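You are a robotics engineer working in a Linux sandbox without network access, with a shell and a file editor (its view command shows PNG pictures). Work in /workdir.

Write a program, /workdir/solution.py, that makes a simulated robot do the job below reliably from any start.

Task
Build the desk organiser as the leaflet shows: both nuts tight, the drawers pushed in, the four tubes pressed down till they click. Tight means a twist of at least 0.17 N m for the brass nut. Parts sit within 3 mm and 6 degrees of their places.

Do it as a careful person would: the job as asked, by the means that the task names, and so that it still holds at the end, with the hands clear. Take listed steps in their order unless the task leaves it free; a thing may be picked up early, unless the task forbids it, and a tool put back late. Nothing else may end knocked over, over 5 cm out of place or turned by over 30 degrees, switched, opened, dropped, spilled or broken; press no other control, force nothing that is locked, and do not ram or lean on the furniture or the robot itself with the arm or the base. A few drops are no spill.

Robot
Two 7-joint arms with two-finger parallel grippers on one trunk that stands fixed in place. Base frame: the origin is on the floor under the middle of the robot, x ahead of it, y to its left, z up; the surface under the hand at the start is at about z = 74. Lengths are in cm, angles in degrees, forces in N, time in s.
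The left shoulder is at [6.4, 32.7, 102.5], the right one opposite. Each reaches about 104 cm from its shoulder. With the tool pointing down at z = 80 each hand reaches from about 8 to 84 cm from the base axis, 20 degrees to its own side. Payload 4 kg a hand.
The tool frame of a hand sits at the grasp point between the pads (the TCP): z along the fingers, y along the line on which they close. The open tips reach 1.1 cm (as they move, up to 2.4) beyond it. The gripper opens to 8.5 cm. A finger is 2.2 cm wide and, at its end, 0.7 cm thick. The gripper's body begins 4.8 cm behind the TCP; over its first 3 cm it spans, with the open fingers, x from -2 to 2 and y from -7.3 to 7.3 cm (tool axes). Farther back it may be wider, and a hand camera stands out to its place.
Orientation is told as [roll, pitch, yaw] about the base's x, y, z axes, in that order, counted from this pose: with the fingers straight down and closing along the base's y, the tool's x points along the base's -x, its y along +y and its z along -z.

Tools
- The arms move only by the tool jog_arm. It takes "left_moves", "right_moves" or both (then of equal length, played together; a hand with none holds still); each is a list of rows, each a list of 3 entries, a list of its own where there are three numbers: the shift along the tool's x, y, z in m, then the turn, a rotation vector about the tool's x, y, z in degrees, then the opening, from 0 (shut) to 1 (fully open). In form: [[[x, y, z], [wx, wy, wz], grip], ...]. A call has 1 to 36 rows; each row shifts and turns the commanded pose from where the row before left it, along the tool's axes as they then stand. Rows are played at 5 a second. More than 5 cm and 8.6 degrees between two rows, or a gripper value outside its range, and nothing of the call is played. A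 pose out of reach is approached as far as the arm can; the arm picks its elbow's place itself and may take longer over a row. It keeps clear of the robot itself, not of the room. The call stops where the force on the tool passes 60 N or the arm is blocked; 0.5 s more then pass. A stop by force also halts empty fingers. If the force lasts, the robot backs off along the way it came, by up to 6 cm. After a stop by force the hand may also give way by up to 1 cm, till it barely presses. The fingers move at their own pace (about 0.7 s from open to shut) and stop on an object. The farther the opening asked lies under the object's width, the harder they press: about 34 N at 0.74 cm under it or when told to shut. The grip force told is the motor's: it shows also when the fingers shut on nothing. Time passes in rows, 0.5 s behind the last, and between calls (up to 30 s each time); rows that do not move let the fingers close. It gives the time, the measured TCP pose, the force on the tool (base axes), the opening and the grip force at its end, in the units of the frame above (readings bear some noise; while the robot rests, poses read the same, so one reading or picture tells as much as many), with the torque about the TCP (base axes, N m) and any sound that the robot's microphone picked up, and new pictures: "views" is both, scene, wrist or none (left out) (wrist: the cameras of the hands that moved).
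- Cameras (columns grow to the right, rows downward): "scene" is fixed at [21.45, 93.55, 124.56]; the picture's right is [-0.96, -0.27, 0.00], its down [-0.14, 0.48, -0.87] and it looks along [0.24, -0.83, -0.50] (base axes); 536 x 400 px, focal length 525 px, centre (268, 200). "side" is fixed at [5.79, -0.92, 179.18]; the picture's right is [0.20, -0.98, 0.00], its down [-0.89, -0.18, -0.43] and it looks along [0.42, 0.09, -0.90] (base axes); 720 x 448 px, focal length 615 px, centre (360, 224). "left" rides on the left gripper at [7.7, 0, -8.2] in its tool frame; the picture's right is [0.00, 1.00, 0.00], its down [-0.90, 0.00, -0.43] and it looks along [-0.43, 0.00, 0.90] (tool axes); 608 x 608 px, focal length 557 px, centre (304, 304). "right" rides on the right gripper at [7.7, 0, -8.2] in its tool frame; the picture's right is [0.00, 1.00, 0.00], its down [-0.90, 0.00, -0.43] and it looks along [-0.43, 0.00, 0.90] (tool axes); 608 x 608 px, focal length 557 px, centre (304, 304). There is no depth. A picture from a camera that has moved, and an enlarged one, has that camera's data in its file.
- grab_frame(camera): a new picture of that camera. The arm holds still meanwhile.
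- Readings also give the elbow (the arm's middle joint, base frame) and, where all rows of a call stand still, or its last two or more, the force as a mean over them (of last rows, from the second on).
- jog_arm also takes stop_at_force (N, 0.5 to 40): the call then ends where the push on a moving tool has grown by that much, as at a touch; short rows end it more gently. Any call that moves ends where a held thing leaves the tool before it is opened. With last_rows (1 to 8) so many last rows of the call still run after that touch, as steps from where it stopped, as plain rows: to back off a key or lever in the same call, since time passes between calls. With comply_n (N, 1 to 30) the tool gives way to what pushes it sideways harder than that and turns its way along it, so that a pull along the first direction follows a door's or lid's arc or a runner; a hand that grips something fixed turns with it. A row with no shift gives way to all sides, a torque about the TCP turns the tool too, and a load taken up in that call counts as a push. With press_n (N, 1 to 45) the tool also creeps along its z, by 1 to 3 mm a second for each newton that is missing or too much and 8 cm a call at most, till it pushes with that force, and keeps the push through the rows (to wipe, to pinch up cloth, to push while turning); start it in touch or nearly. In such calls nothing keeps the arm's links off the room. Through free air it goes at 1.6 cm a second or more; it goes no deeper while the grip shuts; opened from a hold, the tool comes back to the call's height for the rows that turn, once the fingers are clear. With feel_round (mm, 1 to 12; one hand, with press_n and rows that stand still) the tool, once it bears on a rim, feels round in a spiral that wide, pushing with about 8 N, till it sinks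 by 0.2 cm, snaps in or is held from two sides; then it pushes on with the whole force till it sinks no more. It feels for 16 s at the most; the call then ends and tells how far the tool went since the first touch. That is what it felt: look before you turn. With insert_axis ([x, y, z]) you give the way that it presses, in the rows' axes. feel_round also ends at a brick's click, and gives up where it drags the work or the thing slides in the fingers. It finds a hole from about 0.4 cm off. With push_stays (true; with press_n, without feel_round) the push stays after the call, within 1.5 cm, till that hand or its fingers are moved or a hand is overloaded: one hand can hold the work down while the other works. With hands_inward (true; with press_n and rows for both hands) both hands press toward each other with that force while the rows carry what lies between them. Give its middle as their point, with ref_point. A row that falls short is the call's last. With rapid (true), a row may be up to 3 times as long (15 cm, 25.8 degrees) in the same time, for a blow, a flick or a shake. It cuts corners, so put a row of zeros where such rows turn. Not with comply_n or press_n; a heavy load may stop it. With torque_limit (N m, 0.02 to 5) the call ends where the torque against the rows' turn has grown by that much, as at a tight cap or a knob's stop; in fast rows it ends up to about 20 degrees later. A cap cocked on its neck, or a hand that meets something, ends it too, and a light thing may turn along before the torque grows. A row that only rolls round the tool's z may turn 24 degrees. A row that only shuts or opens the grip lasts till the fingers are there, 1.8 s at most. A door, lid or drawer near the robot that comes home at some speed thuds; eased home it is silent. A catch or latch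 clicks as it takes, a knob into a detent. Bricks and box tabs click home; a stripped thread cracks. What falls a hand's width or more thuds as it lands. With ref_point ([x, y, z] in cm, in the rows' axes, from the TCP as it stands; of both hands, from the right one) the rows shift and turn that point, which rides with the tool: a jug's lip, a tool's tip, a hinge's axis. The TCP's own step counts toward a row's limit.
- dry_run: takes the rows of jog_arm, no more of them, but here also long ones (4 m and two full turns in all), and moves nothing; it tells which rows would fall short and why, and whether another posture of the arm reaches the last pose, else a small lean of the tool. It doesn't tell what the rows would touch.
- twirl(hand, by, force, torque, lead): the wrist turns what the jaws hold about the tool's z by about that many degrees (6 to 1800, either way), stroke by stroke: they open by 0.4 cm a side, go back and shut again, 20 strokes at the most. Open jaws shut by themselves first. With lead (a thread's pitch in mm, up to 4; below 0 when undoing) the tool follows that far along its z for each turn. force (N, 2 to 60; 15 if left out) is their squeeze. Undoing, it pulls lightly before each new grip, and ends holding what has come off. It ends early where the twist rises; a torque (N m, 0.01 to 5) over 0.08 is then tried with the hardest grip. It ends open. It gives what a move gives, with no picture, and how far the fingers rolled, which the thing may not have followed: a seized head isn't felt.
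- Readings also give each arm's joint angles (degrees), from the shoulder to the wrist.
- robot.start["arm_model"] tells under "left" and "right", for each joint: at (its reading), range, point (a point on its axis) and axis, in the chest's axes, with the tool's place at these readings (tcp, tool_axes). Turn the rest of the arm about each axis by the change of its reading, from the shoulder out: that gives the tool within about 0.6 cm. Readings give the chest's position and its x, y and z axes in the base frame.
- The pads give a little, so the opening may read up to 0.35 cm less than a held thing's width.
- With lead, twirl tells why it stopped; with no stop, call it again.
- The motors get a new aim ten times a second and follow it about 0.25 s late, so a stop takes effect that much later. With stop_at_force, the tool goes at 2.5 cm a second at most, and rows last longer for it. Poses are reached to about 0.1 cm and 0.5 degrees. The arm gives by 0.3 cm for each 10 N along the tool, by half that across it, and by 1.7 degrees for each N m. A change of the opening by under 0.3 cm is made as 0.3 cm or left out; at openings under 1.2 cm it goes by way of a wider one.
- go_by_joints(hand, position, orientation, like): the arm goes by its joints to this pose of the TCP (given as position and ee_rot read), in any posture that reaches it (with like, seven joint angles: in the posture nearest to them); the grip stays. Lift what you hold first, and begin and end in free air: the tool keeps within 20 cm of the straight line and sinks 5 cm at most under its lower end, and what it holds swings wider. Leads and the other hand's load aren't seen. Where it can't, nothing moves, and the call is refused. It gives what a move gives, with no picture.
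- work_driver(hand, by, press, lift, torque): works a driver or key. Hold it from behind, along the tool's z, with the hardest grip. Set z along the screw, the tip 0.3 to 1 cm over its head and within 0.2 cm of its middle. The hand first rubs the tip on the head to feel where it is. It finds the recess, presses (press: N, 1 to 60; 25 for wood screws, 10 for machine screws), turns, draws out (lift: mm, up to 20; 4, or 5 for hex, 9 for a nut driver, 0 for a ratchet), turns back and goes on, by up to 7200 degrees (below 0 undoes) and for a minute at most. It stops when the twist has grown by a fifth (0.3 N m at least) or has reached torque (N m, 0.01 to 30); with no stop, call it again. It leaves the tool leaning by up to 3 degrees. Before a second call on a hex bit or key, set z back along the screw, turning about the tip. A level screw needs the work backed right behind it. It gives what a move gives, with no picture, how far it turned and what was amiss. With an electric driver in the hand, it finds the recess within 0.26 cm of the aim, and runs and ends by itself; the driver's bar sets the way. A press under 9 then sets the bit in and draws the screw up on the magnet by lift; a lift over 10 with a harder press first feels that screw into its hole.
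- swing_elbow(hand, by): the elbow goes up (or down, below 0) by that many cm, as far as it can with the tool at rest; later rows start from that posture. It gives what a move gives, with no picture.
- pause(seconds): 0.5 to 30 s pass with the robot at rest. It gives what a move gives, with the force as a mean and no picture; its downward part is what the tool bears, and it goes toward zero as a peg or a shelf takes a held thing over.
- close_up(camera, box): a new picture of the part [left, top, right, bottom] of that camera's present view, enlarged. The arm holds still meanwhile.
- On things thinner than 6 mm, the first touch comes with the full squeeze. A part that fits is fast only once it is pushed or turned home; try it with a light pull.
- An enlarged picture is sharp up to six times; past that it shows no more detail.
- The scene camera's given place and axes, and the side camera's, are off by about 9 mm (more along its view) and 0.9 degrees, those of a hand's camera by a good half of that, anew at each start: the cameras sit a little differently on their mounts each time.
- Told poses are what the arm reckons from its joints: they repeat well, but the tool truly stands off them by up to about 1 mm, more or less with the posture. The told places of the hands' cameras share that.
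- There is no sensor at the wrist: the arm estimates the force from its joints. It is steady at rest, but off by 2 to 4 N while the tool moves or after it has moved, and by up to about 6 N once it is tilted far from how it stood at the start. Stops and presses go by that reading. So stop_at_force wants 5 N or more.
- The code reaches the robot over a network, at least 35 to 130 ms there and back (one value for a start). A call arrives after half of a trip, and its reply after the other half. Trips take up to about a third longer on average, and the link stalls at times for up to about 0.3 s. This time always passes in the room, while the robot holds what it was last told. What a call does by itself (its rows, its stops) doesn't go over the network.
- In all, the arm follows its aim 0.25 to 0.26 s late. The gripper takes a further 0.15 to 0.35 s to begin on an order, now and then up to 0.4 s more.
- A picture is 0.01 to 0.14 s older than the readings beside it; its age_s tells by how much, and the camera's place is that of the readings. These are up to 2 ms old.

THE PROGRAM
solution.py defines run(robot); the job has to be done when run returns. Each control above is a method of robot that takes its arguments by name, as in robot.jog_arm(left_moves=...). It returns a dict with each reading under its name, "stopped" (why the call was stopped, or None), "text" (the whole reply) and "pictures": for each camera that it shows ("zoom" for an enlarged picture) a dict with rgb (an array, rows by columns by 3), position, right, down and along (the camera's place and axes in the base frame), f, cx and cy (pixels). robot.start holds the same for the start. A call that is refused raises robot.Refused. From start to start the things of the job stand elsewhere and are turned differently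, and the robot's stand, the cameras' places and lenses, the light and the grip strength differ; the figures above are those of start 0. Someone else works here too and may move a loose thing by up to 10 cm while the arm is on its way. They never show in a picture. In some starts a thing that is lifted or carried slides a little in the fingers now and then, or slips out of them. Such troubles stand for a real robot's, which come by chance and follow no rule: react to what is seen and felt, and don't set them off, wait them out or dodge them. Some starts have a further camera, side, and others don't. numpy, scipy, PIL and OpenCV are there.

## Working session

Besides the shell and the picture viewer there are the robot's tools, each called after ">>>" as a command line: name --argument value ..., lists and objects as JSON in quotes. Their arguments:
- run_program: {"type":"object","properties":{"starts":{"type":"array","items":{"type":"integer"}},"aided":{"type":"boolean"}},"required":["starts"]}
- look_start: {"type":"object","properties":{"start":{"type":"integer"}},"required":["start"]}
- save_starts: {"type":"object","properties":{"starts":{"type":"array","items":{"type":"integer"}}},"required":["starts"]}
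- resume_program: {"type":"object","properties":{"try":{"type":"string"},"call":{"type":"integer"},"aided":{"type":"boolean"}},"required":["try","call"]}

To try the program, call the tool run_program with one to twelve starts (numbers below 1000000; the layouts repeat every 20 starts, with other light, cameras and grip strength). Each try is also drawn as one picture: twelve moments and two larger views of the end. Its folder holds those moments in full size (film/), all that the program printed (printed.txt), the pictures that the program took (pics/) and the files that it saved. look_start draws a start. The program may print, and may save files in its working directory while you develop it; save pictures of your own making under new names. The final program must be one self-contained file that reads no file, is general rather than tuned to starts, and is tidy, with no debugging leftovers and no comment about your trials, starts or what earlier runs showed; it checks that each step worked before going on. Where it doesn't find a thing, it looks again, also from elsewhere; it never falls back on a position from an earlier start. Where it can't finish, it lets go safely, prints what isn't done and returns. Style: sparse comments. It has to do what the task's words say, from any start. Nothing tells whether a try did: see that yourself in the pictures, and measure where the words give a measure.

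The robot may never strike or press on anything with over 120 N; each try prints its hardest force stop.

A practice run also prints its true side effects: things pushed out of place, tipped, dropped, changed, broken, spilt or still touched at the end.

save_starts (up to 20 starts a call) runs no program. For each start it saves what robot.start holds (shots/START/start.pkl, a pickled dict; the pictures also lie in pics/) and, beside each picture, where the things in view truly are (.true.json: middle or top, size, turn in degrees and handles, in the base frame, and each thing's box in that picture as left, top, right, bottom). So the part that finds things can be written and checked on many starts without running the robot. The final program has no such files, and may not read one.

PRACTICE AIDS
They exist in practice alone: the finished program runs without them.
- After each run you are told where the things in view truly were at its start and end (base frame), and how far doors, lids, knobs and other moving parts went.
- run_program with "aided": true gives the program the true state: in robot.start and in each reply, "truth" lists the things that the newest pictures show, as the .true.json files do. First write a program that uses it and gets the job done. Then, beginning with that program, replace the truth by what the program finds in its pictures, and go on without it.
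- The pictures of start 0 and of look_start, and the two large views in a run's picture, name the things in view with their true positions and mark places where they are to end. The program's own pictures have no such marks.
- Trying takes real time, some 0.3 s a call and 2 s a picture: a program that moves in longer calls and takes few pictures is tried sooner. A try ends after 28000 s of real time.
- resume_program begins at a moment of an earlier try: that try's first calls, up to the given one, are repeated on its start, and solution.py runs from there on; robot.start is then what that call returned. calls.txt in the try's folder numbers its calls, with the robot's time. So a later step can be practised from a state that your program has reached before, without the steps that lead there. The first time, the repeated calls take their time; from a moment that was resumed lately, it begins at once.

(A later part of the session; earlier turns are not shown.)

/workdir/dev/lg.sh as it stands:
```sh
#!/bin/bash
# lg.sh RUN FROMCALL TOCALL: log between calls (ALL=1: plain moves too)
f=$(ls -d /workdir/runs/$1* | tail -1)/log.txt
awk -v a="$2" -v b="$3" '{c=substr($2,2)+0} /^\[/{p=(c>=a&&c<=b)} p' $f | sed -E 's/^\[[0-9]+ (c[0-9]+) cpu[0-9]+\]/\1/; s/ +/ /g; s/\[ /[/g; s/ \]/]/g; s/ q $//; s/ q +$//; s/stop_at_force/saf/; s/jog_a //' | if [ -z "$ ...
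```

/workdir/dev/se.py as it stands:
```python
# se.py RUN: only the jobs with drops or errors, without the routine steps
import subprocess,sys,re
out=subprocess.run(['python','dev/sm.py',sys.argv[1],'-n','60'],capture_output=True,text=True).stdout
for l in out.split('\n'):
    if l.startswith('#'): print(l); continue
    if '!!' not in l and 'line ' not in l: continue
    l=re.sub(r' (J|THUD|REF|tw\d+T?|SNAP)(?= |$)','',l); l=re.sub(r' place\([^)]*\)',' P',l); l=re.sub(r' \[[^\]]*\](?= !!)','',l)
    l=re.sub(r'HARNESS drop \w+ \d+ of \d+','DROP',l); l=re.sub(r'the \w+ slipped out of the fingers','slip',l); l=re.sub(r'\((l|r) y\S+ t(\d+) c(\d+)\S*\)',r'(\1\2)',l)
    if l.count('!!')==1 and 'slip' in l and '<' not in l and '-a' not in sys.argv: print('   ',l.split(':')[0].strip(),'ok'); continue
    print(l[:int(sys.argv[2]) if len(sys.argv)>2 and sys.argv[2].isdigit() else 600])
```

```bash
cd /workdir; for r in runs/041_*; do python dev/se.py $(basename $r) 230 | grep -v ' ok$'; done
```

```text
# 041_start1013 The organiser is built. END 2963s cpu429
   [c167] left wall: pick(l15) P DROP !!c179 slip | <39 find wall s0.47 c0.95 n329> <42 fit divid s0.52 c0.22 n501> DRAG lift False [45. 12. 76.] 20 pick(l17) setdown(l17) <46 SLID divid s0.93 c0.94 n96> DRAG lift True [46. 12. 75
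   [c1004] divider: pick(l1) PASS DROP !!c1027 slip | pick(r20) ['stopped in row 3 (right hand): the held thing left the tool; the commanded pose is now the measure !!c1067 slip | pick(l3) PASS P
   [c1128] reel: pick(r0) P DROP !!c1143 slip | <227 find reel s0.69 c0.76 n425> pick(r15) <230 refit reel s0.97 c0.58 n145> P <235 held reel s0.81 c0.44 n37>
# 041_start1014 Not done: deck, left nut, right nut, left dr END 1442s cpu553
   [c64] right wall: pick(l15) P DROP !!c80 slip | pick(l4) PASS P <28 SLID wall s0.91 c0.98 n268> wig0.15
   [c174] left wall: pick(l15) P DROP !!c186 slip | pick(l0) PASS <43 SLID wall s0.98 c0.90 n183> P <45 SLID wall s0.95 c0.83 n96>
   [c252] deck: pick(l0) P DROP !!c269 slip | DRAG lift False [69. 12. 79.] 115 DRAG deck [72. 12. 78.] [3. 0.] DRAG lift False [69. 12. 79.] 115 ['stopped in row 3 (left hand): the force on the tool passed its limit at 71 N (the 
# 041_start1015 The organiser is built. END 1899s cpu197
   [c61] right wall: pick(l15) P DROP [62.77 -6.3 82.54] <19 held wall s0.52 c0.79 n151> !!c80 the left hand was stopped on its way | P <21 held wall s0.66 c0.77 n149> !!c89 the left hand was stopped on its way | P <23 held wall s
   [c239] left nut: pick(l0) P DROP !!c254 slip | pick(l60) setdown(l30) pick(l39) setdown(l50) pick(l1) <69 refit nut s0.43 c0.47 n301> <70 refit nut s0.11 c0.03 n151> !!c307 the nut is not where it was | pick(l16) P
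# 041_start1016 Not done: right nut, left drawer, right draw END 1889s cpu292
   [c252] right nut: pick(r0) P THUD, DROP !!c269 slip | !!c341 no loose nut is to be seen | <62 find nut s0.66 c0.89 n89> !!c398 no loose nut is to be seen | !!c453 no loose nut is to be seen | <63 find nut s0.63 c0.90 n283> <64 
# 041_start1018 Not done: outer cheek, divider, reel END 3411s cpu731
   [c442] left drawer: pick(r0) P DROP !!c457 slip | pick(r0) P <104 SLID drawe s0.92 c0.91 n272> !!c501 the drawer does not go into its bay | P !!c521 the drawer does not go into its bay | P !!c539 the drawer does not go into its
   [c805] blue tube: pick(r15) P DROP !!c819 slip | <185 find blue s0.89 c0.50 n29> pick(r1) PASS P
   [c968] inner cheek: pick(l18) P DROP !!c984 slip | <209 find cheek s0.64 c0.93 n365> <210 find cheek s0.67 c0.80 n357> <213 find cheek s0.57 c0.90 n577> <214 find cheek s0.69 c0.96 n510> <215 find cheek s0.61 c0.82 n629> pick(l
   [c1119] outer cheek: DRAG lift False [78. -21. 77.] 86 !!c1119 no way to hold the outer cheek was found |
   [c1119] outer cheek: <225 find cheek s0.57 c0.96 n407> <226 find cheek s0.59 c0.95 n366> <228 find cheek s0.58 c0.89 n615> DRAG lift False [79. -21. 75.] 71 !!c1225 no way to hold the outer cheek was found | <234 find cheek s0.
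   [c1264] outer cheek: DRAG lift False [79. -26. 75.] 50 !!c1283 no way to hold the outer cheek was found |
   [c1283] outer cheek: <240 find cheek s0.52 c0.90 n431> <241 find cheek s0.64 c0.82 n305> <243 find cheek s0.61 c0.88 n306> DRAG lift False [79. -25. 77.] 80 !!c1364 no way to hold the outer cheek was found | !!c1364 a part cann
# 041_start1019 The organiser is built. END 1956s cpu211
   [c84] middle wall: pick(l0) P DROP !!c96 slip | pick(l10) PASS <30 fit wall s0.65 c0.86 n389> P
   [c574] yellow tube: pick(r1) <142 find yello s0.65 c0.95 n164> PASS DROP !!c604 slip | pick(l1) PASS <148 fit yello s0.36 c0.63 n173> P
   [c700] pink tube: pick(l28) P DROP !!c713 the pink is not made out in the fingers | P !!c719 the pink is not made out in the fingers | P !!c726 the pink is not made out in the fingers | P !!c734 the pink is not made out in the 
# 041_start1022 Not done: divider, reel END 2343s cpu336
   [c335] right drawer: pick(r0) P DROP !!c350 slip | pick(r0) P <104 fit drawe s0.68 c0.82 n93>
   [c441] blue tube: pick(r15) P DROP !!c454 the blue is not made out in the fingers | ['stopped in row 1 (right hand): the held thing left the tool; the commanded pose is now the measure !!c457 slip | pick(r15) P <125 SLID blue s
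   [c565] divider: pick(l15) P DROP !!c579 the divider is not made out in the fingers | P !!c585 the divider is not made out in the fingers | P !!c591 the divider is not made out in the fingers | P !!c598 the divider is not made o
# 041_start1026 Not done: divider, reel END 4026s cpu719
   [c237] left nut: pick(r0) P DROP !!c254 slip | pick(l43) <62 refit nut s0.86 c0.54 n150> setdown(l50) pick(l1) ['left hand out of reach, approached as far as the arm can: row 6 (row 6: joint 5, 6 at its end (1 i P
   [c780] divider: pick(r0) P DROP !!c795 slip | <174 find divid s0.57 c0.69 n290> <175 find divid s0.66 c0.88 n241> !!c884 no loose divider is to be seen | <177 find divid s0.40 c0.92 n206> !!c963 no loose divider is to be seen |
```

```bash
cd /workdir; W=200 dev/lg.sh 041_start1014 266 400 | grep -v go_by | grep -v 'base organiser' | grep -v pause | head -40
```

```text
c266 PLACE left tool [59.88 11.36 86.84] yaw -1 tilt 0 pt [0. 0. 5.6] w 0.6 cost 0.00
c268 HARNESS drop deck 7 of 9 [63.95 11.36 92.88]
c269 PRINT deck: the deck slipped out of the fingers
c280 FIT 53 find deck [51, 52] [68.62 11.87 79.41] y176.3 t115.5 q0.92 s0.93 c0.99 n521 
c291 FIT 54 find deck [53, 54, 55] [68.61 11.89 79.41] y176.2 t115.5 q0.98 s0.98 c0.99 n853 
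c291 DRAG lift False [69. 12. 79.] 115
c296 ! l 10 {'saf': 5} [72.43 19.73 86.87] [-0.1 -7.9 0.] F [-0.9 -0.1 -0.2] w 0.0 27.8 q [-1 58 -36 54 34 68 151] ['stopped in row 4 (left hand): FORCE']
c297 ! l 8 {'press_n': 7, 'saf': 18} [75.47 19.69 85.5] [-0.1 -7.8 0.] F [-0.2 -0.3 1.2] w 0.0 28.3
c302 DRAG deck [72. 12. 78.] [3. 0.]
c309 FIT 58 find deck [57, 58] [68.6 11.88 79.44] y176.3 t115.5 q0.98 s0.98 c0.99 n545 
c320 FIT 59 find deck [59, 60, 61] [68.59 11.87 79.44] y176.3 t115.5 q0.98 s0.98 c0.99 n854 
c320 DRAG lift False [69. 12. 79.] 115
c325 ! l 3 [72.06 11.08 86.81] [-0.7 -9.5 0.] F [0.2 0.7 1.6] w 0.0 30.1 q ['stopped in row 3 (left hand): the force on the tool passed its limit at 71 N (the readings are from after the stop); the co
c325 PRINT deck: the left hand was stopped on its way
c336 FIT 60 find deck [62, 63] [68.51 11.73 79.45] y176.7 t115.5 q0.97 s0.98 c0.99 n543 
c347 FIT 61 find deck [64, 65, 66] [68.52 11.75 79.44] y176.7 t115.5 q0.98 s0.98 c0.99 n856 
c347 DRAG lift False [69. 12. 79.] 115
c352 ! l 3 [72.06 10.96 86.86] [-0.7 -9.6 0.2] F [0.5 0.3 -0.4] w 0.0 32.0 q ['stopped in row 3 (left hand): the force on the tool passed its limit at 70 N (the readings are from after the stop); the 
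c352 PRINT deck: the left hand was stopped on its way
c363 FIT 62 find deck [67, 68] [68.52 11.71 79.45] y176.0 t115.5 q0.97 s0.97 c0.99 n541 
c374 FIT 63 find deck [69, 70, 71] [68.53 11.73 79.44] y176.1 t115.5 q0.97 s0.97 c0.99 n855 
c374 DRAG lift False [69. 12. 79.] 115
c379 ! l 3 [72.05 10.93 87.14] [-0.9 -9.5 0.1] F [-2.5 -0.2 4.7] w 0.0 29.1 q ['stopped in row 3 (left hand): the force on the tool passed its limit at 79 N (the readings are from after the stop); the
c379 PRINT deck: the left hand was stopped on its way
c390 FIT 64 find deck [72, 73] [68.68 11.35 79.43] y176.0 t115.4 q0.98 s0.99 c0.99 n543 
```

```bash
cd /workdir && W=170 dev/lg.sh 041_start1022 570 920 | grep -v go_by | grep -v 'base organiser' | grep -v pause | grep -v 'in tool'| head -44
```

```text
c571 FIT 149 refit divider [101, 102] [67.11 21.67 75.28] y-177.1 t0.1 q0.96 s0.97 c0.96 n423 d[-0.01 -0.01 -0. 0.01 0. -0.01]
c573 ! l 6 {'saf': 8} [66.64 21.65 82.32] [-0.1 -14.9 2.8] F [0.3 -0.7 3.1] w 2.4 0.2
c575 PLACE left tool [66.12 -7.37 87.4] yaw 1 tilt 15 pt [0. 0. 5.4] w 0.6 cost 1.40
c577 HARNESS drop divider 16 of 16 [66.13 -7.4 90.11]
c579 PRINT divider: the divider is not made out in the fingers
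c582 PLACE left tool [66.12 -7.37 87.4] yaw 1 tilt 15 pt [0. 0. 5.4] w 0.6 cost 1.40
c585 PRINT divider: the divider is not made out in the fingers
c588 PLACE left tool [66.12 -7.37 87.4] yaw 1 tilt 15 pt [0. 0. 5.4] w 0.6 cost 1.40
c591 PRINT divider: the divider is not made out in the fingers
c595 PLACE left tool [66.12 -7.37 87.4] yaw 1 tilt 15 pt [0. 0. 5.4] w 0.6 cost 1.40
c598 PRINT divider: the divider is not made out in the fingers
c601 SETDOWN left tool [49.55 0.99 81.82] yaw 1 tilt 15 pt [0. 0. 5.4] w 0.6 cost 0.27
c604 FIT 150 SLID divider [107] [51.11 1.19 77.] y-179.2 t15.3 q0.50 s0.65 c0.72 n111 d[-1.04 -0.17 -0.71 -1.23 15.17 0.06]
c605 ! l 6 {'saf': 7} [49.58 1.03 83.96] [-0.3 -15. 0.9] F [0.4 -1.1 3.2] w 0.6 27.1 q ['stopped in row 6 (left hand): FORCE']
c615 find divider nothing
c623 find divider nothing
c631 find divider nothing
c642 find divider nothing
c648 find divider nothing
c658 find divider nothing
c669 find divider nothing
c669 PRINT divider: no loose divider is to be seen
c682 find divider nothing
c691 find divider nothing
c701 find divider nothing
c709 find divider nothing
c719 find divider nothing
c727 find divider nothing
c727 PRINT divider: no loose divider is to be seen
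c740 find divider nothing
c749 find divider nothing
c759 find divider nothing
c768 find divider nothing
c778 find divider nothing
c786 find divider nothing
c786 PRINT divider: no loose divider is to be seen
c799 find divider nothing
c808 find divider nothing
c818 find divider nothing
c824 FIT 151 find divider [152, 153] [67.68 -14.35 78.35] y-59.2 t76.4 q0.49 s0.93 c0.50 n95 
c835 find divider nothing
c845 find divider nothing
c856 find divider nothing
c856 PRINT divider: no loose divider is to be seen
```

```bash
cd /workdir && wc -l src/*.py && cat src/f_world.py
```

```text
   138 src/a_math.py
    83 src/b_arm.py
   222 src/c_hand.py
   244 src/d_parts.py
   380 src/e_vision.py
   281 src/f_world.py
   264 src/g_grasps.py
   213 src/h_eyes.py
   254 src/i_handling.py
   422 src/j_builder.py
  2501 total


def resting(kind, axis=X, degrees=0.0):
    R = turn(axis, degrees)
    return Pose((0, 0, -(SHAPES[kind].corners @ R[2]).min()), R)


# How things may rest: the pose on their support, the period of the yaw, the search step, and whether in a slot.
RESTS = {
    "floor": [(Pose(), 360, 1.0, False)],
    "deck": [(rest, 360, 1.0, False) for rest in (Pose(), Pose((ROD_TOP - 0.5) * Z),
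                                                  *(resting("deck", Y, a) for a in (40, -40, 115, -115, 95, -95, 70, -70)))],
    "reel": [(Pose(1.6 * Z), 180, 0.45, True), (resting("reel"), 180, 0.45, False),
             (resting("reel", X, 63.5), 360, 0.45, False), (resting("reel", X, 90), 0, 0.45, False)],
    "nut": [(Pose(), 0, 0.3, False), (resting("nut", X, 180), 0, 0.3, False), (resting("nut", Y, 90), 360, 0.3, False)],
    "drawer": [(Pose(), 360, 0.7, False)] + [(resting("drawer", *r), 360, 0.7, False)
                                             for r in ((X, 90), (X, -90), (Y, 90), (X, 180))],
    **{kind: [(Pose(), 180, 0.35, True), (resting(kind, X, 90), period, 0.5, False)]
       for kind, period in (("wall", 180), ("cheek", 360), ("divider", 360))},
    **{kind: [(Pose(), 0, 0.45, True), (resting(kind, Y, 90), 360, 0.5, False), (resting(kind, X, 180), 0, 0.45, False)]
       for kind in TUBE_LENGTHS},
}
KIT = {"divider": 1, "reel": 1, "drawer": 2, "wall": 3, "cheek": 2, "blue": 1, "pink": 1, "green": 1, "yellow": 1, "nut": 2}
PLATFORMS = {"board": BOARD_TOP, "floor": FLOOR_TOP, "deck": DECK_THICKNESS}
ROUND = {"nut": Z, "reel": Y, **{kind: Z for kind in TUBE_LENGTHS}}
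SEEN, SURE, CERTAIN, FINE = 0.5, 0.66, 0.78, 0.25
PAD_LINES = [((-1.07, 0.01, -0.6), (-1.07, 0.01, -2.2)), ((-0.5, 0, -0.04), (0.55, 0, -0.04)), ((1.02, 0.2, -0.24), (1.02, 0.55, -0.24))]


def lookalikes(kind):
    """The turns that leave most of a part's outline as it is."""
    height = {"nut": 1.8, "drawer": 3.93, "divider": 7.5, "cheek": 4.4, **TUBE_LENGTHS}.get(kind)
    spins = [Pose(R=turn(Z, a)) for a in {"drawer": (90, 180, 270), "deck": (180,)}.get(kind, ())]
    return spins + [Pose(height * Z, turn(Y, 180)) @ s for s in [Pose(), *spins] if height]


class Thing:
    def __init__(self, kind, pose):
        self.kind, self.shape, self.pose = kind, SHAPES[kind], pose
        self.seat, self.sure = None, True

    @property
    def middle(self):
        return self.pose @ self.shape.middle


def grid(low, high, step):
    return np.stack(np.meshgrid(*(np.arange(a, b + 1e-6, step) for a, b in zip(low, high))), -1).reshape(-1, 2)


def overlap(a, pose_a, b, pose_b):
    if norm(pose_a @ a.middle - pose_b @ b.middle) > a.radius + b.radius:
        return False
    inner = (pose_b.inv @ pose_a) @ (a.skin[:, :3] - 0.15 * a.skin[:, 3:])
    return (clearance(b.prisms, inner) < 0.1).mean() > 0.3


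def distinct(fits, count, least):
    """The best fits that are not in each other's way."""
    kept = []
    for fit in sorted(fits, key=lambda f: -f.quality):
        pairs = [(fit.shape, fit.pose, k.shape, k.pose) for k in kept]
        if len(kept) < count and fit.quality > least and not any(room_between(*p) < -0.15 or overlap(*p) for p in pairs):
            kept.append(fit)
    return kept


class World:
    """What is known of the things on the table; a thing in a hand is not among them."""

    def __init__(self):
        self.table, self.things = 74.0, []

    def all(self, kind):
        return [t for t in self.things if t.kind == kind]

    def loose(self):
        return [t for t in self.things if t.kind in KIT and not t.seat]

    def add(self, kind, pose):
        self.things.append(Thing(kind, pose))
        return self.things[-1]

    def blockers(self, skip=()):
        return [(t.shape, t.pose, -0.03 if t.kind in PLATFORMS else 0.05)
                for t in self.things if t not in skip and t.kind != "leaflet"]

    def level(self, spots, skip=()):
        """The height of what a thing would rest on at these spots."""
        z = np.full(len(spots), self.table)
        for t in self.things:
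            if t.kind in PLATFORMS and t not in skip:
                local = (t.pose.inv @ lifted(spots, t.pose.p[2]))[:, :2]
                on = ((local > t.shape.low[:2]) & (local < t.shape.high[:2])).all(1)
                z[on] = np.maximum(z[on], t.pose.p[2] + PLATFORMS[t.kind])
        return z

    def room(self, shape, pose, skip=()):
        """The least gap to the other things; flat supports count as a little farther, as their height is well known."""
        gaps = [(pose @ shape.corners)[:, 2].min() - self.table + 0.08]
        gaps += [room_between(shape, pose, t.shape, t.pose) + 0.08 * (t.kind in PLATFORMS) for t in self.things if t not in skip]
        return min(gaps)

    def taken(self, kind, pose, skip):
        """Whether a known thing already fills this place."""
        return any(overlap(SHAPES[kind], pose, t.shape, t.pose)
                   for t in self.things if t not in skip and t.kind not in PLATFORMS and t.kind != "leaflet")

    def fit(self, kind, pose, views, skip=(), extra=(), reach=0.4, slack=1.0):
        spin = 0.3 if kind in ROUND and pose.tilt < 10 else 4
        prior = spread((0.6, 0.6, 0.15 * slack), (slack, slack, spin), pose.R.T)
        if kind in ROUND:
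            prior[3:, 3:] += 10 * np.outer(ROUND[kind], ROUND[kind])
        return Fit(SHAPES[kind], pose, views, prior, self.blockers(skip) + list(extra), reach)

    def settled(self, kind, pose, skip=()):
        """The nearest pose in which the thing rests squarely on what is under it."""
        shape = SHAPES[kind]
        if kind in ROUND:
            axis = pose.R @ ROUND[kind]
            up = np.sign(axis[2]) * axis if abs(axis[2]) > 0.7 else unit(Z - axis[2] * axis)
        else:
            up = max(np.vstack([pose.R.T, -pose.R.T]), key=lambda a: a[2])
        R = aligning(up, Z) @ pose.R
        p = pose @ shape.middle - R @ shape.middle
        heights = [-(shape.corners @ R[2]).min()] + [r.p[2] for r, *_, slotted in RESTS[kind] if slotted]
        level = self.level((pose @ shape.middle)[None, :2], skip)[0]
        return Pose((*p[:2], min(level + np.array(heights), key=lambda z: abs(z - p[2]))), R)

    def refit(self, kind, pose, views, skip=(), extra=()):
        """Fits a loose thing anew; it counts as resting squarely unless the pictures tell against that."""
        free = self.fit(kind, pose, views, skip, extra, slack=3)
        square = self.fit(kind, self.settled(kind, free.pose, skip), views, skip, extra, 0.25, 0.15)
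        return square if square.support > free.support - 0.08 else free

    def right_way_round(self, kind, fit, skip):
        """The fit itself, or that of a lookalike pose if it matches clearly better."""
        def merit(f):
            corners = f.pose @ f.shape.corners
            sunk = self.level((f.pose @ f.shape.middle)[None, :2], skip)[0] - corners[:, 2].min() if kind == "nut" else 0
            # An upturned drawer shows no edge that an upright one lacks.
            upturned = kind == "drawer" and f.pose.tilt > 150
            return (f.quality + 0.15 * f.marks + 1.5 * f.contrast * (kind in ROUND) + 0.03 * (f is fit)
                    - 0.13 * upturned - 0.6 * np.clip(sunk - 0.15, 0, 0.3))

        return max([fit] + [self.fit(kind, fit.pose @ twin, fit.views, skip, reach=0.25) for twin in lookalikes(kind)], key=merit)

    def organiser(self):
        """The floor with what is built in, and the other things as blockers."""
        built = [t for t in self.things if t.seat]
        plates = [t for t in built if t.kind in ("floor", "wall", "deck", "cheek", "divider")]
        shape = Assembly([(t.shape, t.seat) for t in plates], [(t.shape, t.seat) for t in built if t not in plates])
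        return shape, self.blockers(built)

    def fit_organiser(self, pose, views, extra=(), reach=0.4, slack=1.0):
        shape, blockers = self.organiser()
        prior = spread((0.6, 0.6, 0.06 * slack), (0.15 * slack, 0.15 * slack, 2), pose.R.T)
        return Fit(shape, pose, views, prior, blockers + list(extra), reach, flat(*pose.p[:2], self.table, pose.yaw))

    def find(self, kind, views, low, high, skip=(), yaws=None, count=1, loose=False, least=SEEN):
        """Up to count fits of a kind of thing whose middle lies between low and high, best first."""
        shape, fits = SHAPES[kind], []
        for rest, period, step, slotted in RESTS[kind]:
            spots = grid(low, high, step)
            spots = lifted(spots, self.table if kind in PLATFORMS else self.level(spots, skip))
            for t in self.things:
                if t not in skip and t.kind not in PLATFORMS and t.kind != "leaflet":
                    spots = spots[clearance(t.shape.prisms, t.pose.inv @ (spots + 0.3 * Z)) > 0.1]
            pitch = np.degrees(1.2 * step / shape.radius)
            turns = np.arange(0, period or 1, pitch)
            if slotted:
                spots = spots[spots[:, 2] > self.table + 0.5]
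                turns = [t.pose.yaw for t in self.things if t.kind in ("board", "floor")] if period else turns
            elif yaws is not None:
                turns = np.arange(yaws[0], yaws[1], pitch)
            poses = [f for view in views for f in search(view, shape, rest, turns, spots, step, count + 2, loose)]
            tried = []
            for _, pose in sorted(poses, key=lambda f: -f[0]):
                if len(tried) < 4 * count + 4 and not self.taken(kind, pose, skip) and not any(
                        norm(pose.p - p.p) < step and (not period or abs(wrap(pose.gap(p)[1], period)) < 12) for p in tried):
                    tried.append(pose)
                    fits.append(self.fit(kind, pose, views, skip, reach=0.8 * step, slack=1 + 4 * loose).discount())
            kept = distinct(fits, count, SEEN)
            if len(kept) == count and kept[-1].quality > CERTAIN:
                break
        if loose and len(views) > 1 and not (len(kept) == count and kept[-1].quality > 0.85):
            for fit in sorted(fits, key=lambda f: -f.quality)[:3 + count]:
                showing = [v for v in views if v.inside(v.project(fit.pose @ shape.middle))] or views
                pose = tumble(showing, shape, fit.pose)
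                if not self.taken(kind, pose, skip) and (pose @ shape.corners)[:, 2].min() > self.table - 0.5:
                    fits.append(self.fit(kind, pose, views, skip, reach=0.25, slack=5).discount())
                    fits[-1].support -= 0.04
        return [self.right_way_round(kind, fit, skip) for fit in distinct(fits, count, least)]

    def update_near(self, thing, views):
        """Finds the loose parts round a thing anew, as it may have knocked them."""
        for other in self.loose():
            if other is not thing and room_between(thing.shape, thing.pose, other.shape, other.pose, 2.5) < 2.5:
                fits, spot = [self.fit(other.kind, other.pose, views, [other], slack=3)], other.middle[:2]
                if fits[0].support < 0.75:
                    fits += self.find(other.kind, views, spot - 4, spot + 4, [other], loose=True, least=0.45)
                best = max(fits, key=lambda f: f.support)
                if best.support > 0.55 and best.count > 30:
                    other.pose = best.pose
                other.sure &= best.support > 0.75

    def best_cover(self, spots, marks, half):
        """The oblong of this half size that holds most of the marks on a fine grid: their share, and its pose."""
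        marks = np.float32(marks).reshape(-1, int((spots[:, 1] == spots[0, 1]).sum()))
        window, best = lifted(grid((-22, -22), (22, 22), FINE), 0), []
        for yaw in range(-30, 31, 2):
            inside = np.clip((half - abs(window @ turn(Z, yaw))[:, :2]).min(1) + 0.5, 0, 1)
            kernel = np.float32(inside / inside.sum()).reshape(round(44 / FINE) + 1, -1)
            cover = cv2.filter2D(marks, -1, kernel, borderType=cv2.BORDER_CONSTANT)
            best.append((cover.max(), flat(*spots[cover.argmax(), :2], self.table, yaw)))
        return max(best, key=lambda b: b[0])

    def find_board(self, views, low, high):
        """The tray that the parts come on, from the patch of its colour."""
        shape, spots = SHAPES["board"], lifted(grid(low, high, FINE), self.table + BOARD_TOP)
        patch = np.any([view.sample(view.paint("board") > 0.7, spots) > 0 for view in views], axis=0)
        cover, pose = self.best_cover(spots, patch, shape.high[:2])
        if cover < 0.35:
            return None
        pose = Fit(shape, pose, views, spread((1, 1, 0.01), (0.01, 0.01, 2)), self.blockers(), 1.0).pose
        return flat(*pose.p[:2], self.table, pose.yaw)

    def find_leaflet(self, views, low, high):
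        """The standing leaflet, from the dark line at its foot."""
        spots, disc = lifted(grid(low, high, FINE), self.table), np.ones((9, 9), np.uint8)
        lines = [cv2.morphologyEx(np.log(view.smooth[..., 1]), cv2.MORPH_BLACKHAT, disc) > 0.12 for view in views]
        marks = np.array([view.sample(cv2.dilate(np.uint8(line), disc[:5, :5]), spots) for view, line in zip(views, lines)])
        cover, pose = self.best_cover(spots, (marks > 0).sum(0) / ((marks >= 0).sum(0) + 0.5), vec(0, 21))
        return pose if cover > 0.4 else None


def pad_outline(opening):
    """Edge rows along the silhouette of both fingertips, as the hand's camera sees them."""
    h, tip, rows = opening / 2, tip_reach(opening), []
    for side, (a, b) in itertools.product((1, -1), PAD_LINES):
        a, b = (vec(x, side * (h + y), tip + z) for x, y, z in (a, b))
        rows += [np.r_[a + t * (b - a), unit(b - a), X, Z, 0] for t in np.linspace(0, 1, 8)]
    return np.array(rows)


def calibrate(mount, views, things):
    """The camera's place on the hand, and the flat things' poses, from the fingertips and from views from several sides."""
    poses, pads = [t.pose for t in things], pad_outline(FULL_OPENING)
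    still, brightest = copy.copy(views[0]), np.max([v.smooth for v in views], axis=0)
    for reach in (0, 0, 30, 5, 3):
        sights, rough = [], not reach
        for view, (i, thing) in itertools.product(views, enumerate(things)):
            view.camera, pose = view.tool @ mount, poses[i]
            if rough:
                spots = lifted(grid((pose @ thing.shape.middle)[:2] - 2.5, (pose @ thing.shape.middle)[:2] + 2.5, 0.5), pose.p[2])
                pose = next((p for _, p in search(view, thing.shape, Pose(), pose.yaw + vec(-1.5, 0, 1.5), spots, 0.5, 1, True)), pose)
            fit = Fit(thing.shape, pose, [view], spread((1, 1, 1), (1, 1, 2)), reach=0.5 if rough else 0.25)
            if fit.quality > 0.7 and fit.count > 120:
                noise = np.linalg.inv(fit.information) + np.diag([0.05] * 3 + [0.1] * 3) ** 2
                sights.append((view.tool, view.camera.inv @ fit.pose, i, np.linalg.cholesky(np.linalg.inv(noise)).T))
        # The wide search must not see the edges within the dark fingers.
        still.camera, still.smooth = mount, np.maximum(brightest, np.float32(0.55 * still.white + 12) * (reach > 9))
        targets, normals, weights = still.find_edges(pads, Pose(), reach or 1)

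        def unpack(x):
            return CAMERA.nudged(x[:6]), [flat(a, b, x[6], yaw) for a, b, yaw in x[7:].reshape(-1, 3)]

        def misses(x):
            still.camera, at = unpack(x)
            return np.concatenate([x[:6] / np.repeat((0.9, 0.5), 3), (x[6:] - first[6:]) / 5,
                                   ((targets - still.project(pads[:, :3])) * normals).sum(1) * np.minimum(weights, 1) * bool(reach) / 2]
                                  + [w @ (tool @ still.camera @ seen).offset(at[i]) for tool, seen, i, w in sights])

        first = np.concatenate([CAMERA.offset(mount), poses[0].p[2:]] + [np.r_[p.p[:2], p.yaw] for p in poses])
        x = least_squares(misses, first, loss="soft_l1", f_scale=1.5).x
        mount, poses = unpack(x)
    for view in views:
        view.camera = view.tool @ mount
    fingers, others = np.split(abs(misses(x)[len(x):]), [len(pads)])
    good = (others.reshape(-1, 6).max(1) < 3) & (((fingers < 0.7) & (weights > 0.3)).mean() > 0.75)
    return mount, poses, len({id(s[0]) for s, ok in zip(sights, good) if ok})
```

```bash
cd /workdir && cat src/i_handling.py
```

```text
class Handler(Eyes):
    """Taking parts, passing them from hand to hand and setting them down."""

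    def __init__(self, robot):
        super().__init__(robot)
        self.planner, self.dragged = Planner(self.world, self.hands), []

    def confirm(self, thing, pose, views):
        """Finds the thing near that pose in close pictures."""
        world, kind, spot = self.world, thing.kind, (pose @ thing.shape.middle)[:2]
        fit = world.refit(kind, pose, views, [thing])
        if fit.support < 0.75 and len(views) > 1:
            newest = world.refit(kind, pose, views[-1:], [thing])
            fit = fit if 0.45 < newest.support < fit.support else newest
        best = world.right_way_round(kind, fit, [thing])
        for other in world.find(kind, views[-1:], spot - 3, spot + 3, [thing], loose=True) if best.support < 0.8 else ():
            if other.support > max(best.support + 0.12, 0.7) and other.count > 0.6 * best.count / len(best.views):
                best = other
        if best.support < 0.55 or best.colour < 0.4:
            self.look_again(thing)
            raise Trouble(f"the {kind} is not where it was")
        thing.pose = best.pose
        same = nearest_likeness(kind, best.pose, pose)
        if best is not fit and (same.gap(pose)[0] > 0.8 or same.gap(pose)[1] > 10):
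            raise Trouble(f"the {kind} lies otherwise than it seemed")
        return same

    def pick(self, thing, stance, later):
        hand, grasp = stance.hand, stance.grasp
        hand.set_opening(grasp.opening)
        self.go(hand, stance.hover, later)
        views = [hand.look()]
        pose = self.confirm(thing, stance.pose, views)
        hand.move((pose @ grasp.tool).along(-3.0))
        views.append(hand.look())
        pose = self.confirm(thing, pose, views)
        try:
            self.grip(hand, thing, grasp, pose)
        except Trouble:
            thing.sure = False
            hand.shunned.append(pose @ grasp.tool)
            raise
        self.world.things.remove(thing)
        hand.move(hand.aim.up(1.5), step=0.5)

    def grip(self, hand, thing, grasp, pose):
        tool = pose @ grasp.tool
        hand.move(tool.along(-2.6))
        hand.touch(tool, 8, 0.5)
        if hand.pose.gap(tool)[0] > 0.3:
            raise Trouble(f"the fingers met something on their way to the {thing.kind}")
        hand.set_opening(max(grasp.width - 2, 0))
        if abs(hand.width - grasp.width) > 0.3:
            hand.set_opening(grasp.opening)
            raise Trouble(f"the fingers missed the {thing.kind}")
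        held = hand.pose.inv @ pose
        R = aligning(held.R @ grasp.tool.R[:, 1], Y) @ held.R
        hand.load, hand.grasp, hand.held = thing, grasp, Pose(held @ grasp.point * (1, 0, 1) - R @ grasp.point, R)

    def put_off(self, hand):
        """Enters the held part among the things on the table."""
        thing, hand.load = hand.load, None
        thing.pose = hand.pose @ hand.held
        self.world.things.append(thing)
        return thing

    def let_go(self, hand):
        hand.set_opening(hand.grasp.opening)
        hand.move(hand.aim.along(-HOVER))

    def feel_hold(self, hand, view, doubt=0.0):
        """Finds how the part sits in the fingers; tells whether it has slid or turned between the pads."""
        own = norm(view.tool.p - hand.pose.p) < 1
        tool = view.tool if own else hand.pose
        shape, pose, point = hand.load.shape, tool @ hand.held, hand.grasp.point
        blockers = [] if own else self.in_the_way(loads=False) + self.world.blockers()

        def fitted(start, down, swing):
            about = np.eye(6)
            about[:3, 3:] = -np.radians(np.cross(np.eye(3), point))
            turns = (0.7, swing, 0.5) if own or doubt else (0.3, swing, 0.15)
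            prior = spread(vec(0.1, 0.06, down) + doubt, turns, (tool.inv @ start).R.T)
            if hand.load.kind in ROUND:
                prior[3:, 3:] += 10 * np.outer(ROUND[hand.load.kind], ROUND[hand.load.kind])
            return Fit(shape, start, [view], about.T @ prior @ about, blockers, 0.25 + doubt)

        stayed = fitted(pose, 0.07, 1.5)
        fits = [fitted(p, 0.25, 4) for p in slides(view, shape, pose, point, tool, blockers, not own and stayed.support < 0.6)]
        fits = [f for f in fits if f.support > max(stayed.support + 0.06, 0.6)
                and (not own or (f.pose @ point - pose @ point) @ tool.R[:, 2] > -0.06)]
        fit = max(fits, key=lambda f: f.support, default=stayed)
        if fit.support < 0.5 or (hand.load.kind == "drawer" and fit.marks < -0.5):
            raise Trouble(f"the {hand.load.kind} is not made out in the fingers")
        hand.held = tool.inv @ fit.pose
        return fit is not stayed

    def look_at_hold(self, hand, target):
        """Lets the other hand's camera see the held part from the side, with the organiser as the mark."""
        square_on = hand.sign * (heading(hand.aim.R[:, 1]) - self.floor.pose.yaw)
        view, base = self.watch(hand, target, np.clip(wrap(square_on - 55, 180) + 55, 20, 75)).look(), self.floor.pose
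        self.fix_base(view)
        shift = base @ self.floor.pose.inv
        if norm(shift @ target - target) < 0.4:
            view.tool, view.camera = shift @ view.tool, shift @ view.camera
            self.move_base(base)
            self.feel_hold(hand, view)
        else:
            self.feel_hold(hand, view, 0.1)

    def pass_on(self, give, take, later):
        giver, taker = give.hand, take.hand
        thing = giver.load
        self.go(giver, give.tool, [give.hover])
        self.feel_hold(giver, giver.look())
        taker.set_opening(take.grasp.opening)
        pose = giver.pose @ giver.held @ give.pose.inv @ take.pose
        self.go(taker, (pose @ take.grasp.tool).along(-HOVER - 4), later, alone=False)
        views = []
        for back in (HOVER + 4, HOVER - 1, 3.0):
            taker.move((pose @ take.grasp.tool).along(-back))
            views.append(taker.look())
        fit = self.world.fit(thing.kind, pose, views, extra=self.in_the_way(loads=False), reach=0.3, slack=0.6)
        self.grip(taker, thing, take.grasp, fit.pose if fit.support > 0.65 else pose)
        giver.load = None
        giver.set_opening(give.grasp.opening)
        giver.move(giver.aim.along(-HOVER - 3))

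    def set_down(self, hand, place):
        self.go(hand, place.tool.up(3), [place.tool, place.hover])
        with contextlib.suppress(Trouble):
            self.feel_hold(hand, hand.look())
        below = (place.pose @ hand.load.shape.corners)[:, 2].min()
        low = min((hand.aim @ hand.held @ hand.load.shape.corners)[:, 2].min() - below,
                  (hand.aim @ gripper(hand.width).corners)[:, 2].min() - self.world.table - 0.05)
        hand.touch(hand.aim.up(-low), 7, 0.3)
        self.put_off(hand)
        self.let_go(hand)

    def free_spots(self, thing, near):
        """Level places with room for the thing and the fingers, before the organiser or on a tray, nearest first."""
        world, radius = self.world, min(thing.shape.radius, 5.5)
        spots = np.vstack([grid((-6, -12), (4, 12), 2) + self.spare[:2]]
                          + [(t.pose @ lifted(grid((-12, -8), (12, 8), 2), 0))[:, :2] for t in world.all("board")])
        rings = np.vstack([circle(r, n=16) for r in (0.3 * radius, 0.65 * radius, 0.9 * radius, radius + 1.5)])
        for spot in sorted(spots, key=lambda s: norm((s - near[:2]) * (2, 1))):
            levels = world.level(rings[:48] + spot, [thing])
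            points = lifted(rings + spot, levels[0] + 0.6)
            if np.ptp(levels) < 0.1 and not any(clearance(t.shape.prisms, t.pose.inv @ points).min() < 0.5
                                                for t in world.things if t is not thing):
                yield vec(*spot, levels[0])

    def layings(self, thing):
        """For each way to rest, from upright on, free poses: before the organiser, or close by."""
        spots = list(itertools.islice(self.free_spots(thing, self.spare), 2))
        spots += [s for s in itertools.islice(self.free_spots(thing, thing.middle), 1) if norm((s - thing.middle)[:2]) < 5]
        for rest in sorted((r[0] for r in RESTS[thing.kind] if not r[3]), key=lambda r: r.tilt):
            rest = rest.shifted(-(rest @ thing.shape.middle) * (1, 1, 0))
            poses = [flat(*spot, yaw) @ rest for spot in spots
                     for yaw in (range(0, 360, 45) if rest.tilt or thing.kind != "nut" else (0,))]
            if thing.kind != "deck" or not (rest.tilt or rest.p[2]):
                yield [p for p in poses if self.world.room(thing.shape, p.up(0.5), [thing]) > 0.4]

    def put_away(self, hand):
        """Sets the held part down on a free place, or else where it came from."""
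        thing, pose = hand.load, hand.aim @ hand.held
        low = min((pose @ thing.shape.corners)[:, 2].min(), (hand.aim @ gripper(0).corners)[:, 2].min() - 0.8)
        as_held = [pose.shifted(spot - vec(*(pose @ thing.shape.middle)[:2], low))
                   for spot in itertools.islice(self.free_spots(thing, self.spare), 0, 40, 4)]
        back = Stance(hand, hand.grasp, nearest_likeness(thing.kind, thing.pose, pose), 0)
        places = (place for goals in [*self.layings(thing), as_held]
                  for place in self.planner.stances(thing.kind, goals, hand, hand.grasp, [], 3) if place.reachable)
        thing.sure = False
        self.set_down(hand, next(places, back))

    def lift_out(self, thing, *_):
        """Takes a part out of a tight spot by any hold, and sets it down in the open."""
        for find in (self.planner.picks, self.planner.last_resorts):
            for pick in sorted(find(thing), key=lambda s: s.cost)[:16]:
                later = [pick.tool, pick.tool.up(HOVER)]
                if pick.hand.can_go(pick.hover, later, 92):
                    self.pick(thing, pick, later)
                    self.put_away(pick.hand)
                    return True
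        return False

    def clear_round(self, thing, *_):
        """Sets a loose part that hems this one in down elsewhere."""
        gaps = {t: room_between(thing.shape, thing.pose, t.shape, t.pose, 3) for t in self.world.loose() if t is not thing}
        thing.sure = False
        return any(self.lift_out(other) for other in sorted(gaps, key=gaps.get) if gaps[other] < 3)

    def shove(self, thing, shift):
        """Slides a thing over the table with the shut fingertips; tells whether a hand could get at it."""
        for hand, tool, on_top in itertools.islice(self.planner.presses(thing, shift), 4):
            later = [tool, tool.shifted(shift), tool.shifted(shift).along(-HOVER)]
            if hand.can_go(tool.along(-HOVER), later, 92):
                hand.set_opening(0)
                self.go(hand, tool.along(-HOVER), later)
                hand.move(tool.along(-1))
                hand.touch(tool.along(1.0 * on_top), 5)
                limits = {"press_n": 7, "stop_at_force": 18} if on_top else {"stop_at_force": 14 if thing.seat else 7}
                hand.play(between(hand.aim, hand.aim.shifted(shift), step=0.4), **limits)
                hand.reckon(afresh=True)
                hand.move(hand.aim.shifted(-0.3 * unit(shift) * (not on_top)).along(-1), hand.aim.along(-HOVER))
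                self.find_base()
                return True
        return False

    def make_way(self, thing, *_):
        """Nudges the organiser away from a part that lies close beside it."""
        floor, local = self.floor, self.floor.pose.inv @ thing.middle
        away = floor.pose.R @ ((np.clip(local, floor.shape.low, floor.shape.high) - local) * (1, 1, 0))
        skip = [t for t in self.world.things if t.seat or t is thing]
        for length in (3.5, 2.7, 2.0) if 0 < norm(away) < thing.shape.radius + 2.5 else ():
            end = floor.pose.shifted((length - 0.6) * unit(away))
            if norm(end.p - self.home) < 4.2 and self.world.room(floor.shape, end.up(0.2), skip) > 0.1:
                thing.sure = False
                return self.shove(self.deck if self.deck.seat else floor, length * unit(away))
        return False

    def drag(self, thing, picks, suits):
        """Slides a part that the fingers cannot get round into the open."""
        def cost(option):
            climb, shift, end = option
            then = self.planner.picks(thing, end)
            tried = sum(norm(place - thing.middle) < 2.5 and angle(way, shift) < 40 for place, way in self.dragged)
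            return climb + tried + (len(then) < len(picks) + 3) + 0.3 * (not suits(then))

        if thing.kind == "reel" or (RESTS[thing.kind][0][3] and abs(thing.pose.R[2, 2]) > 0.97):
            return False
        for _, shift, _ in sorted(self.planner.clearings(thing, self.floor.pose.p)[:24], key=cost):
            if self.shove(thing, shift):
                self.dragged.append((thing.middle, shift))
                self.look_again(thing, shift / 2)
                return True
        return False

    def relay(self, thing, picks, suits):
        """Sets a part down on the free table in a pose that suits, or from which it can be turned nearer to upright."""
        rests = list(self.layings(thing))
        for goals in rests:
            pairs = [pair for goal in goals for pair in self.planner.direct(thing, picks, [goal], fine=False)[:2]]
            for pick, place in sorted(pairs, key=lambda p: p[0].cost + p[1].cost + p[0].pose.gap(p[1].pose)[0] / 10)[:24]:
                later = [pick.tool, pick.tool.up(HOVER), place.tool.up(HOVER), place.tool, place.hover]
                if pick.hand.can_go(pick.hover, later, 92):
                    then, tilt = self.planner.picks(thing, place.pose), place.pose.tilt
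                    ahead = [p for poses in rests for p in poses[::3] if p.tilt + 20 < tilt < thing.pose.tilt + 20]
                    if suits(then) or self.planner.direct(thing, then, ahead, fine=False):
                        self.pick(thing, pick, later)
                        self.set_down(pick.hand, place)
                        return True
        return False
```

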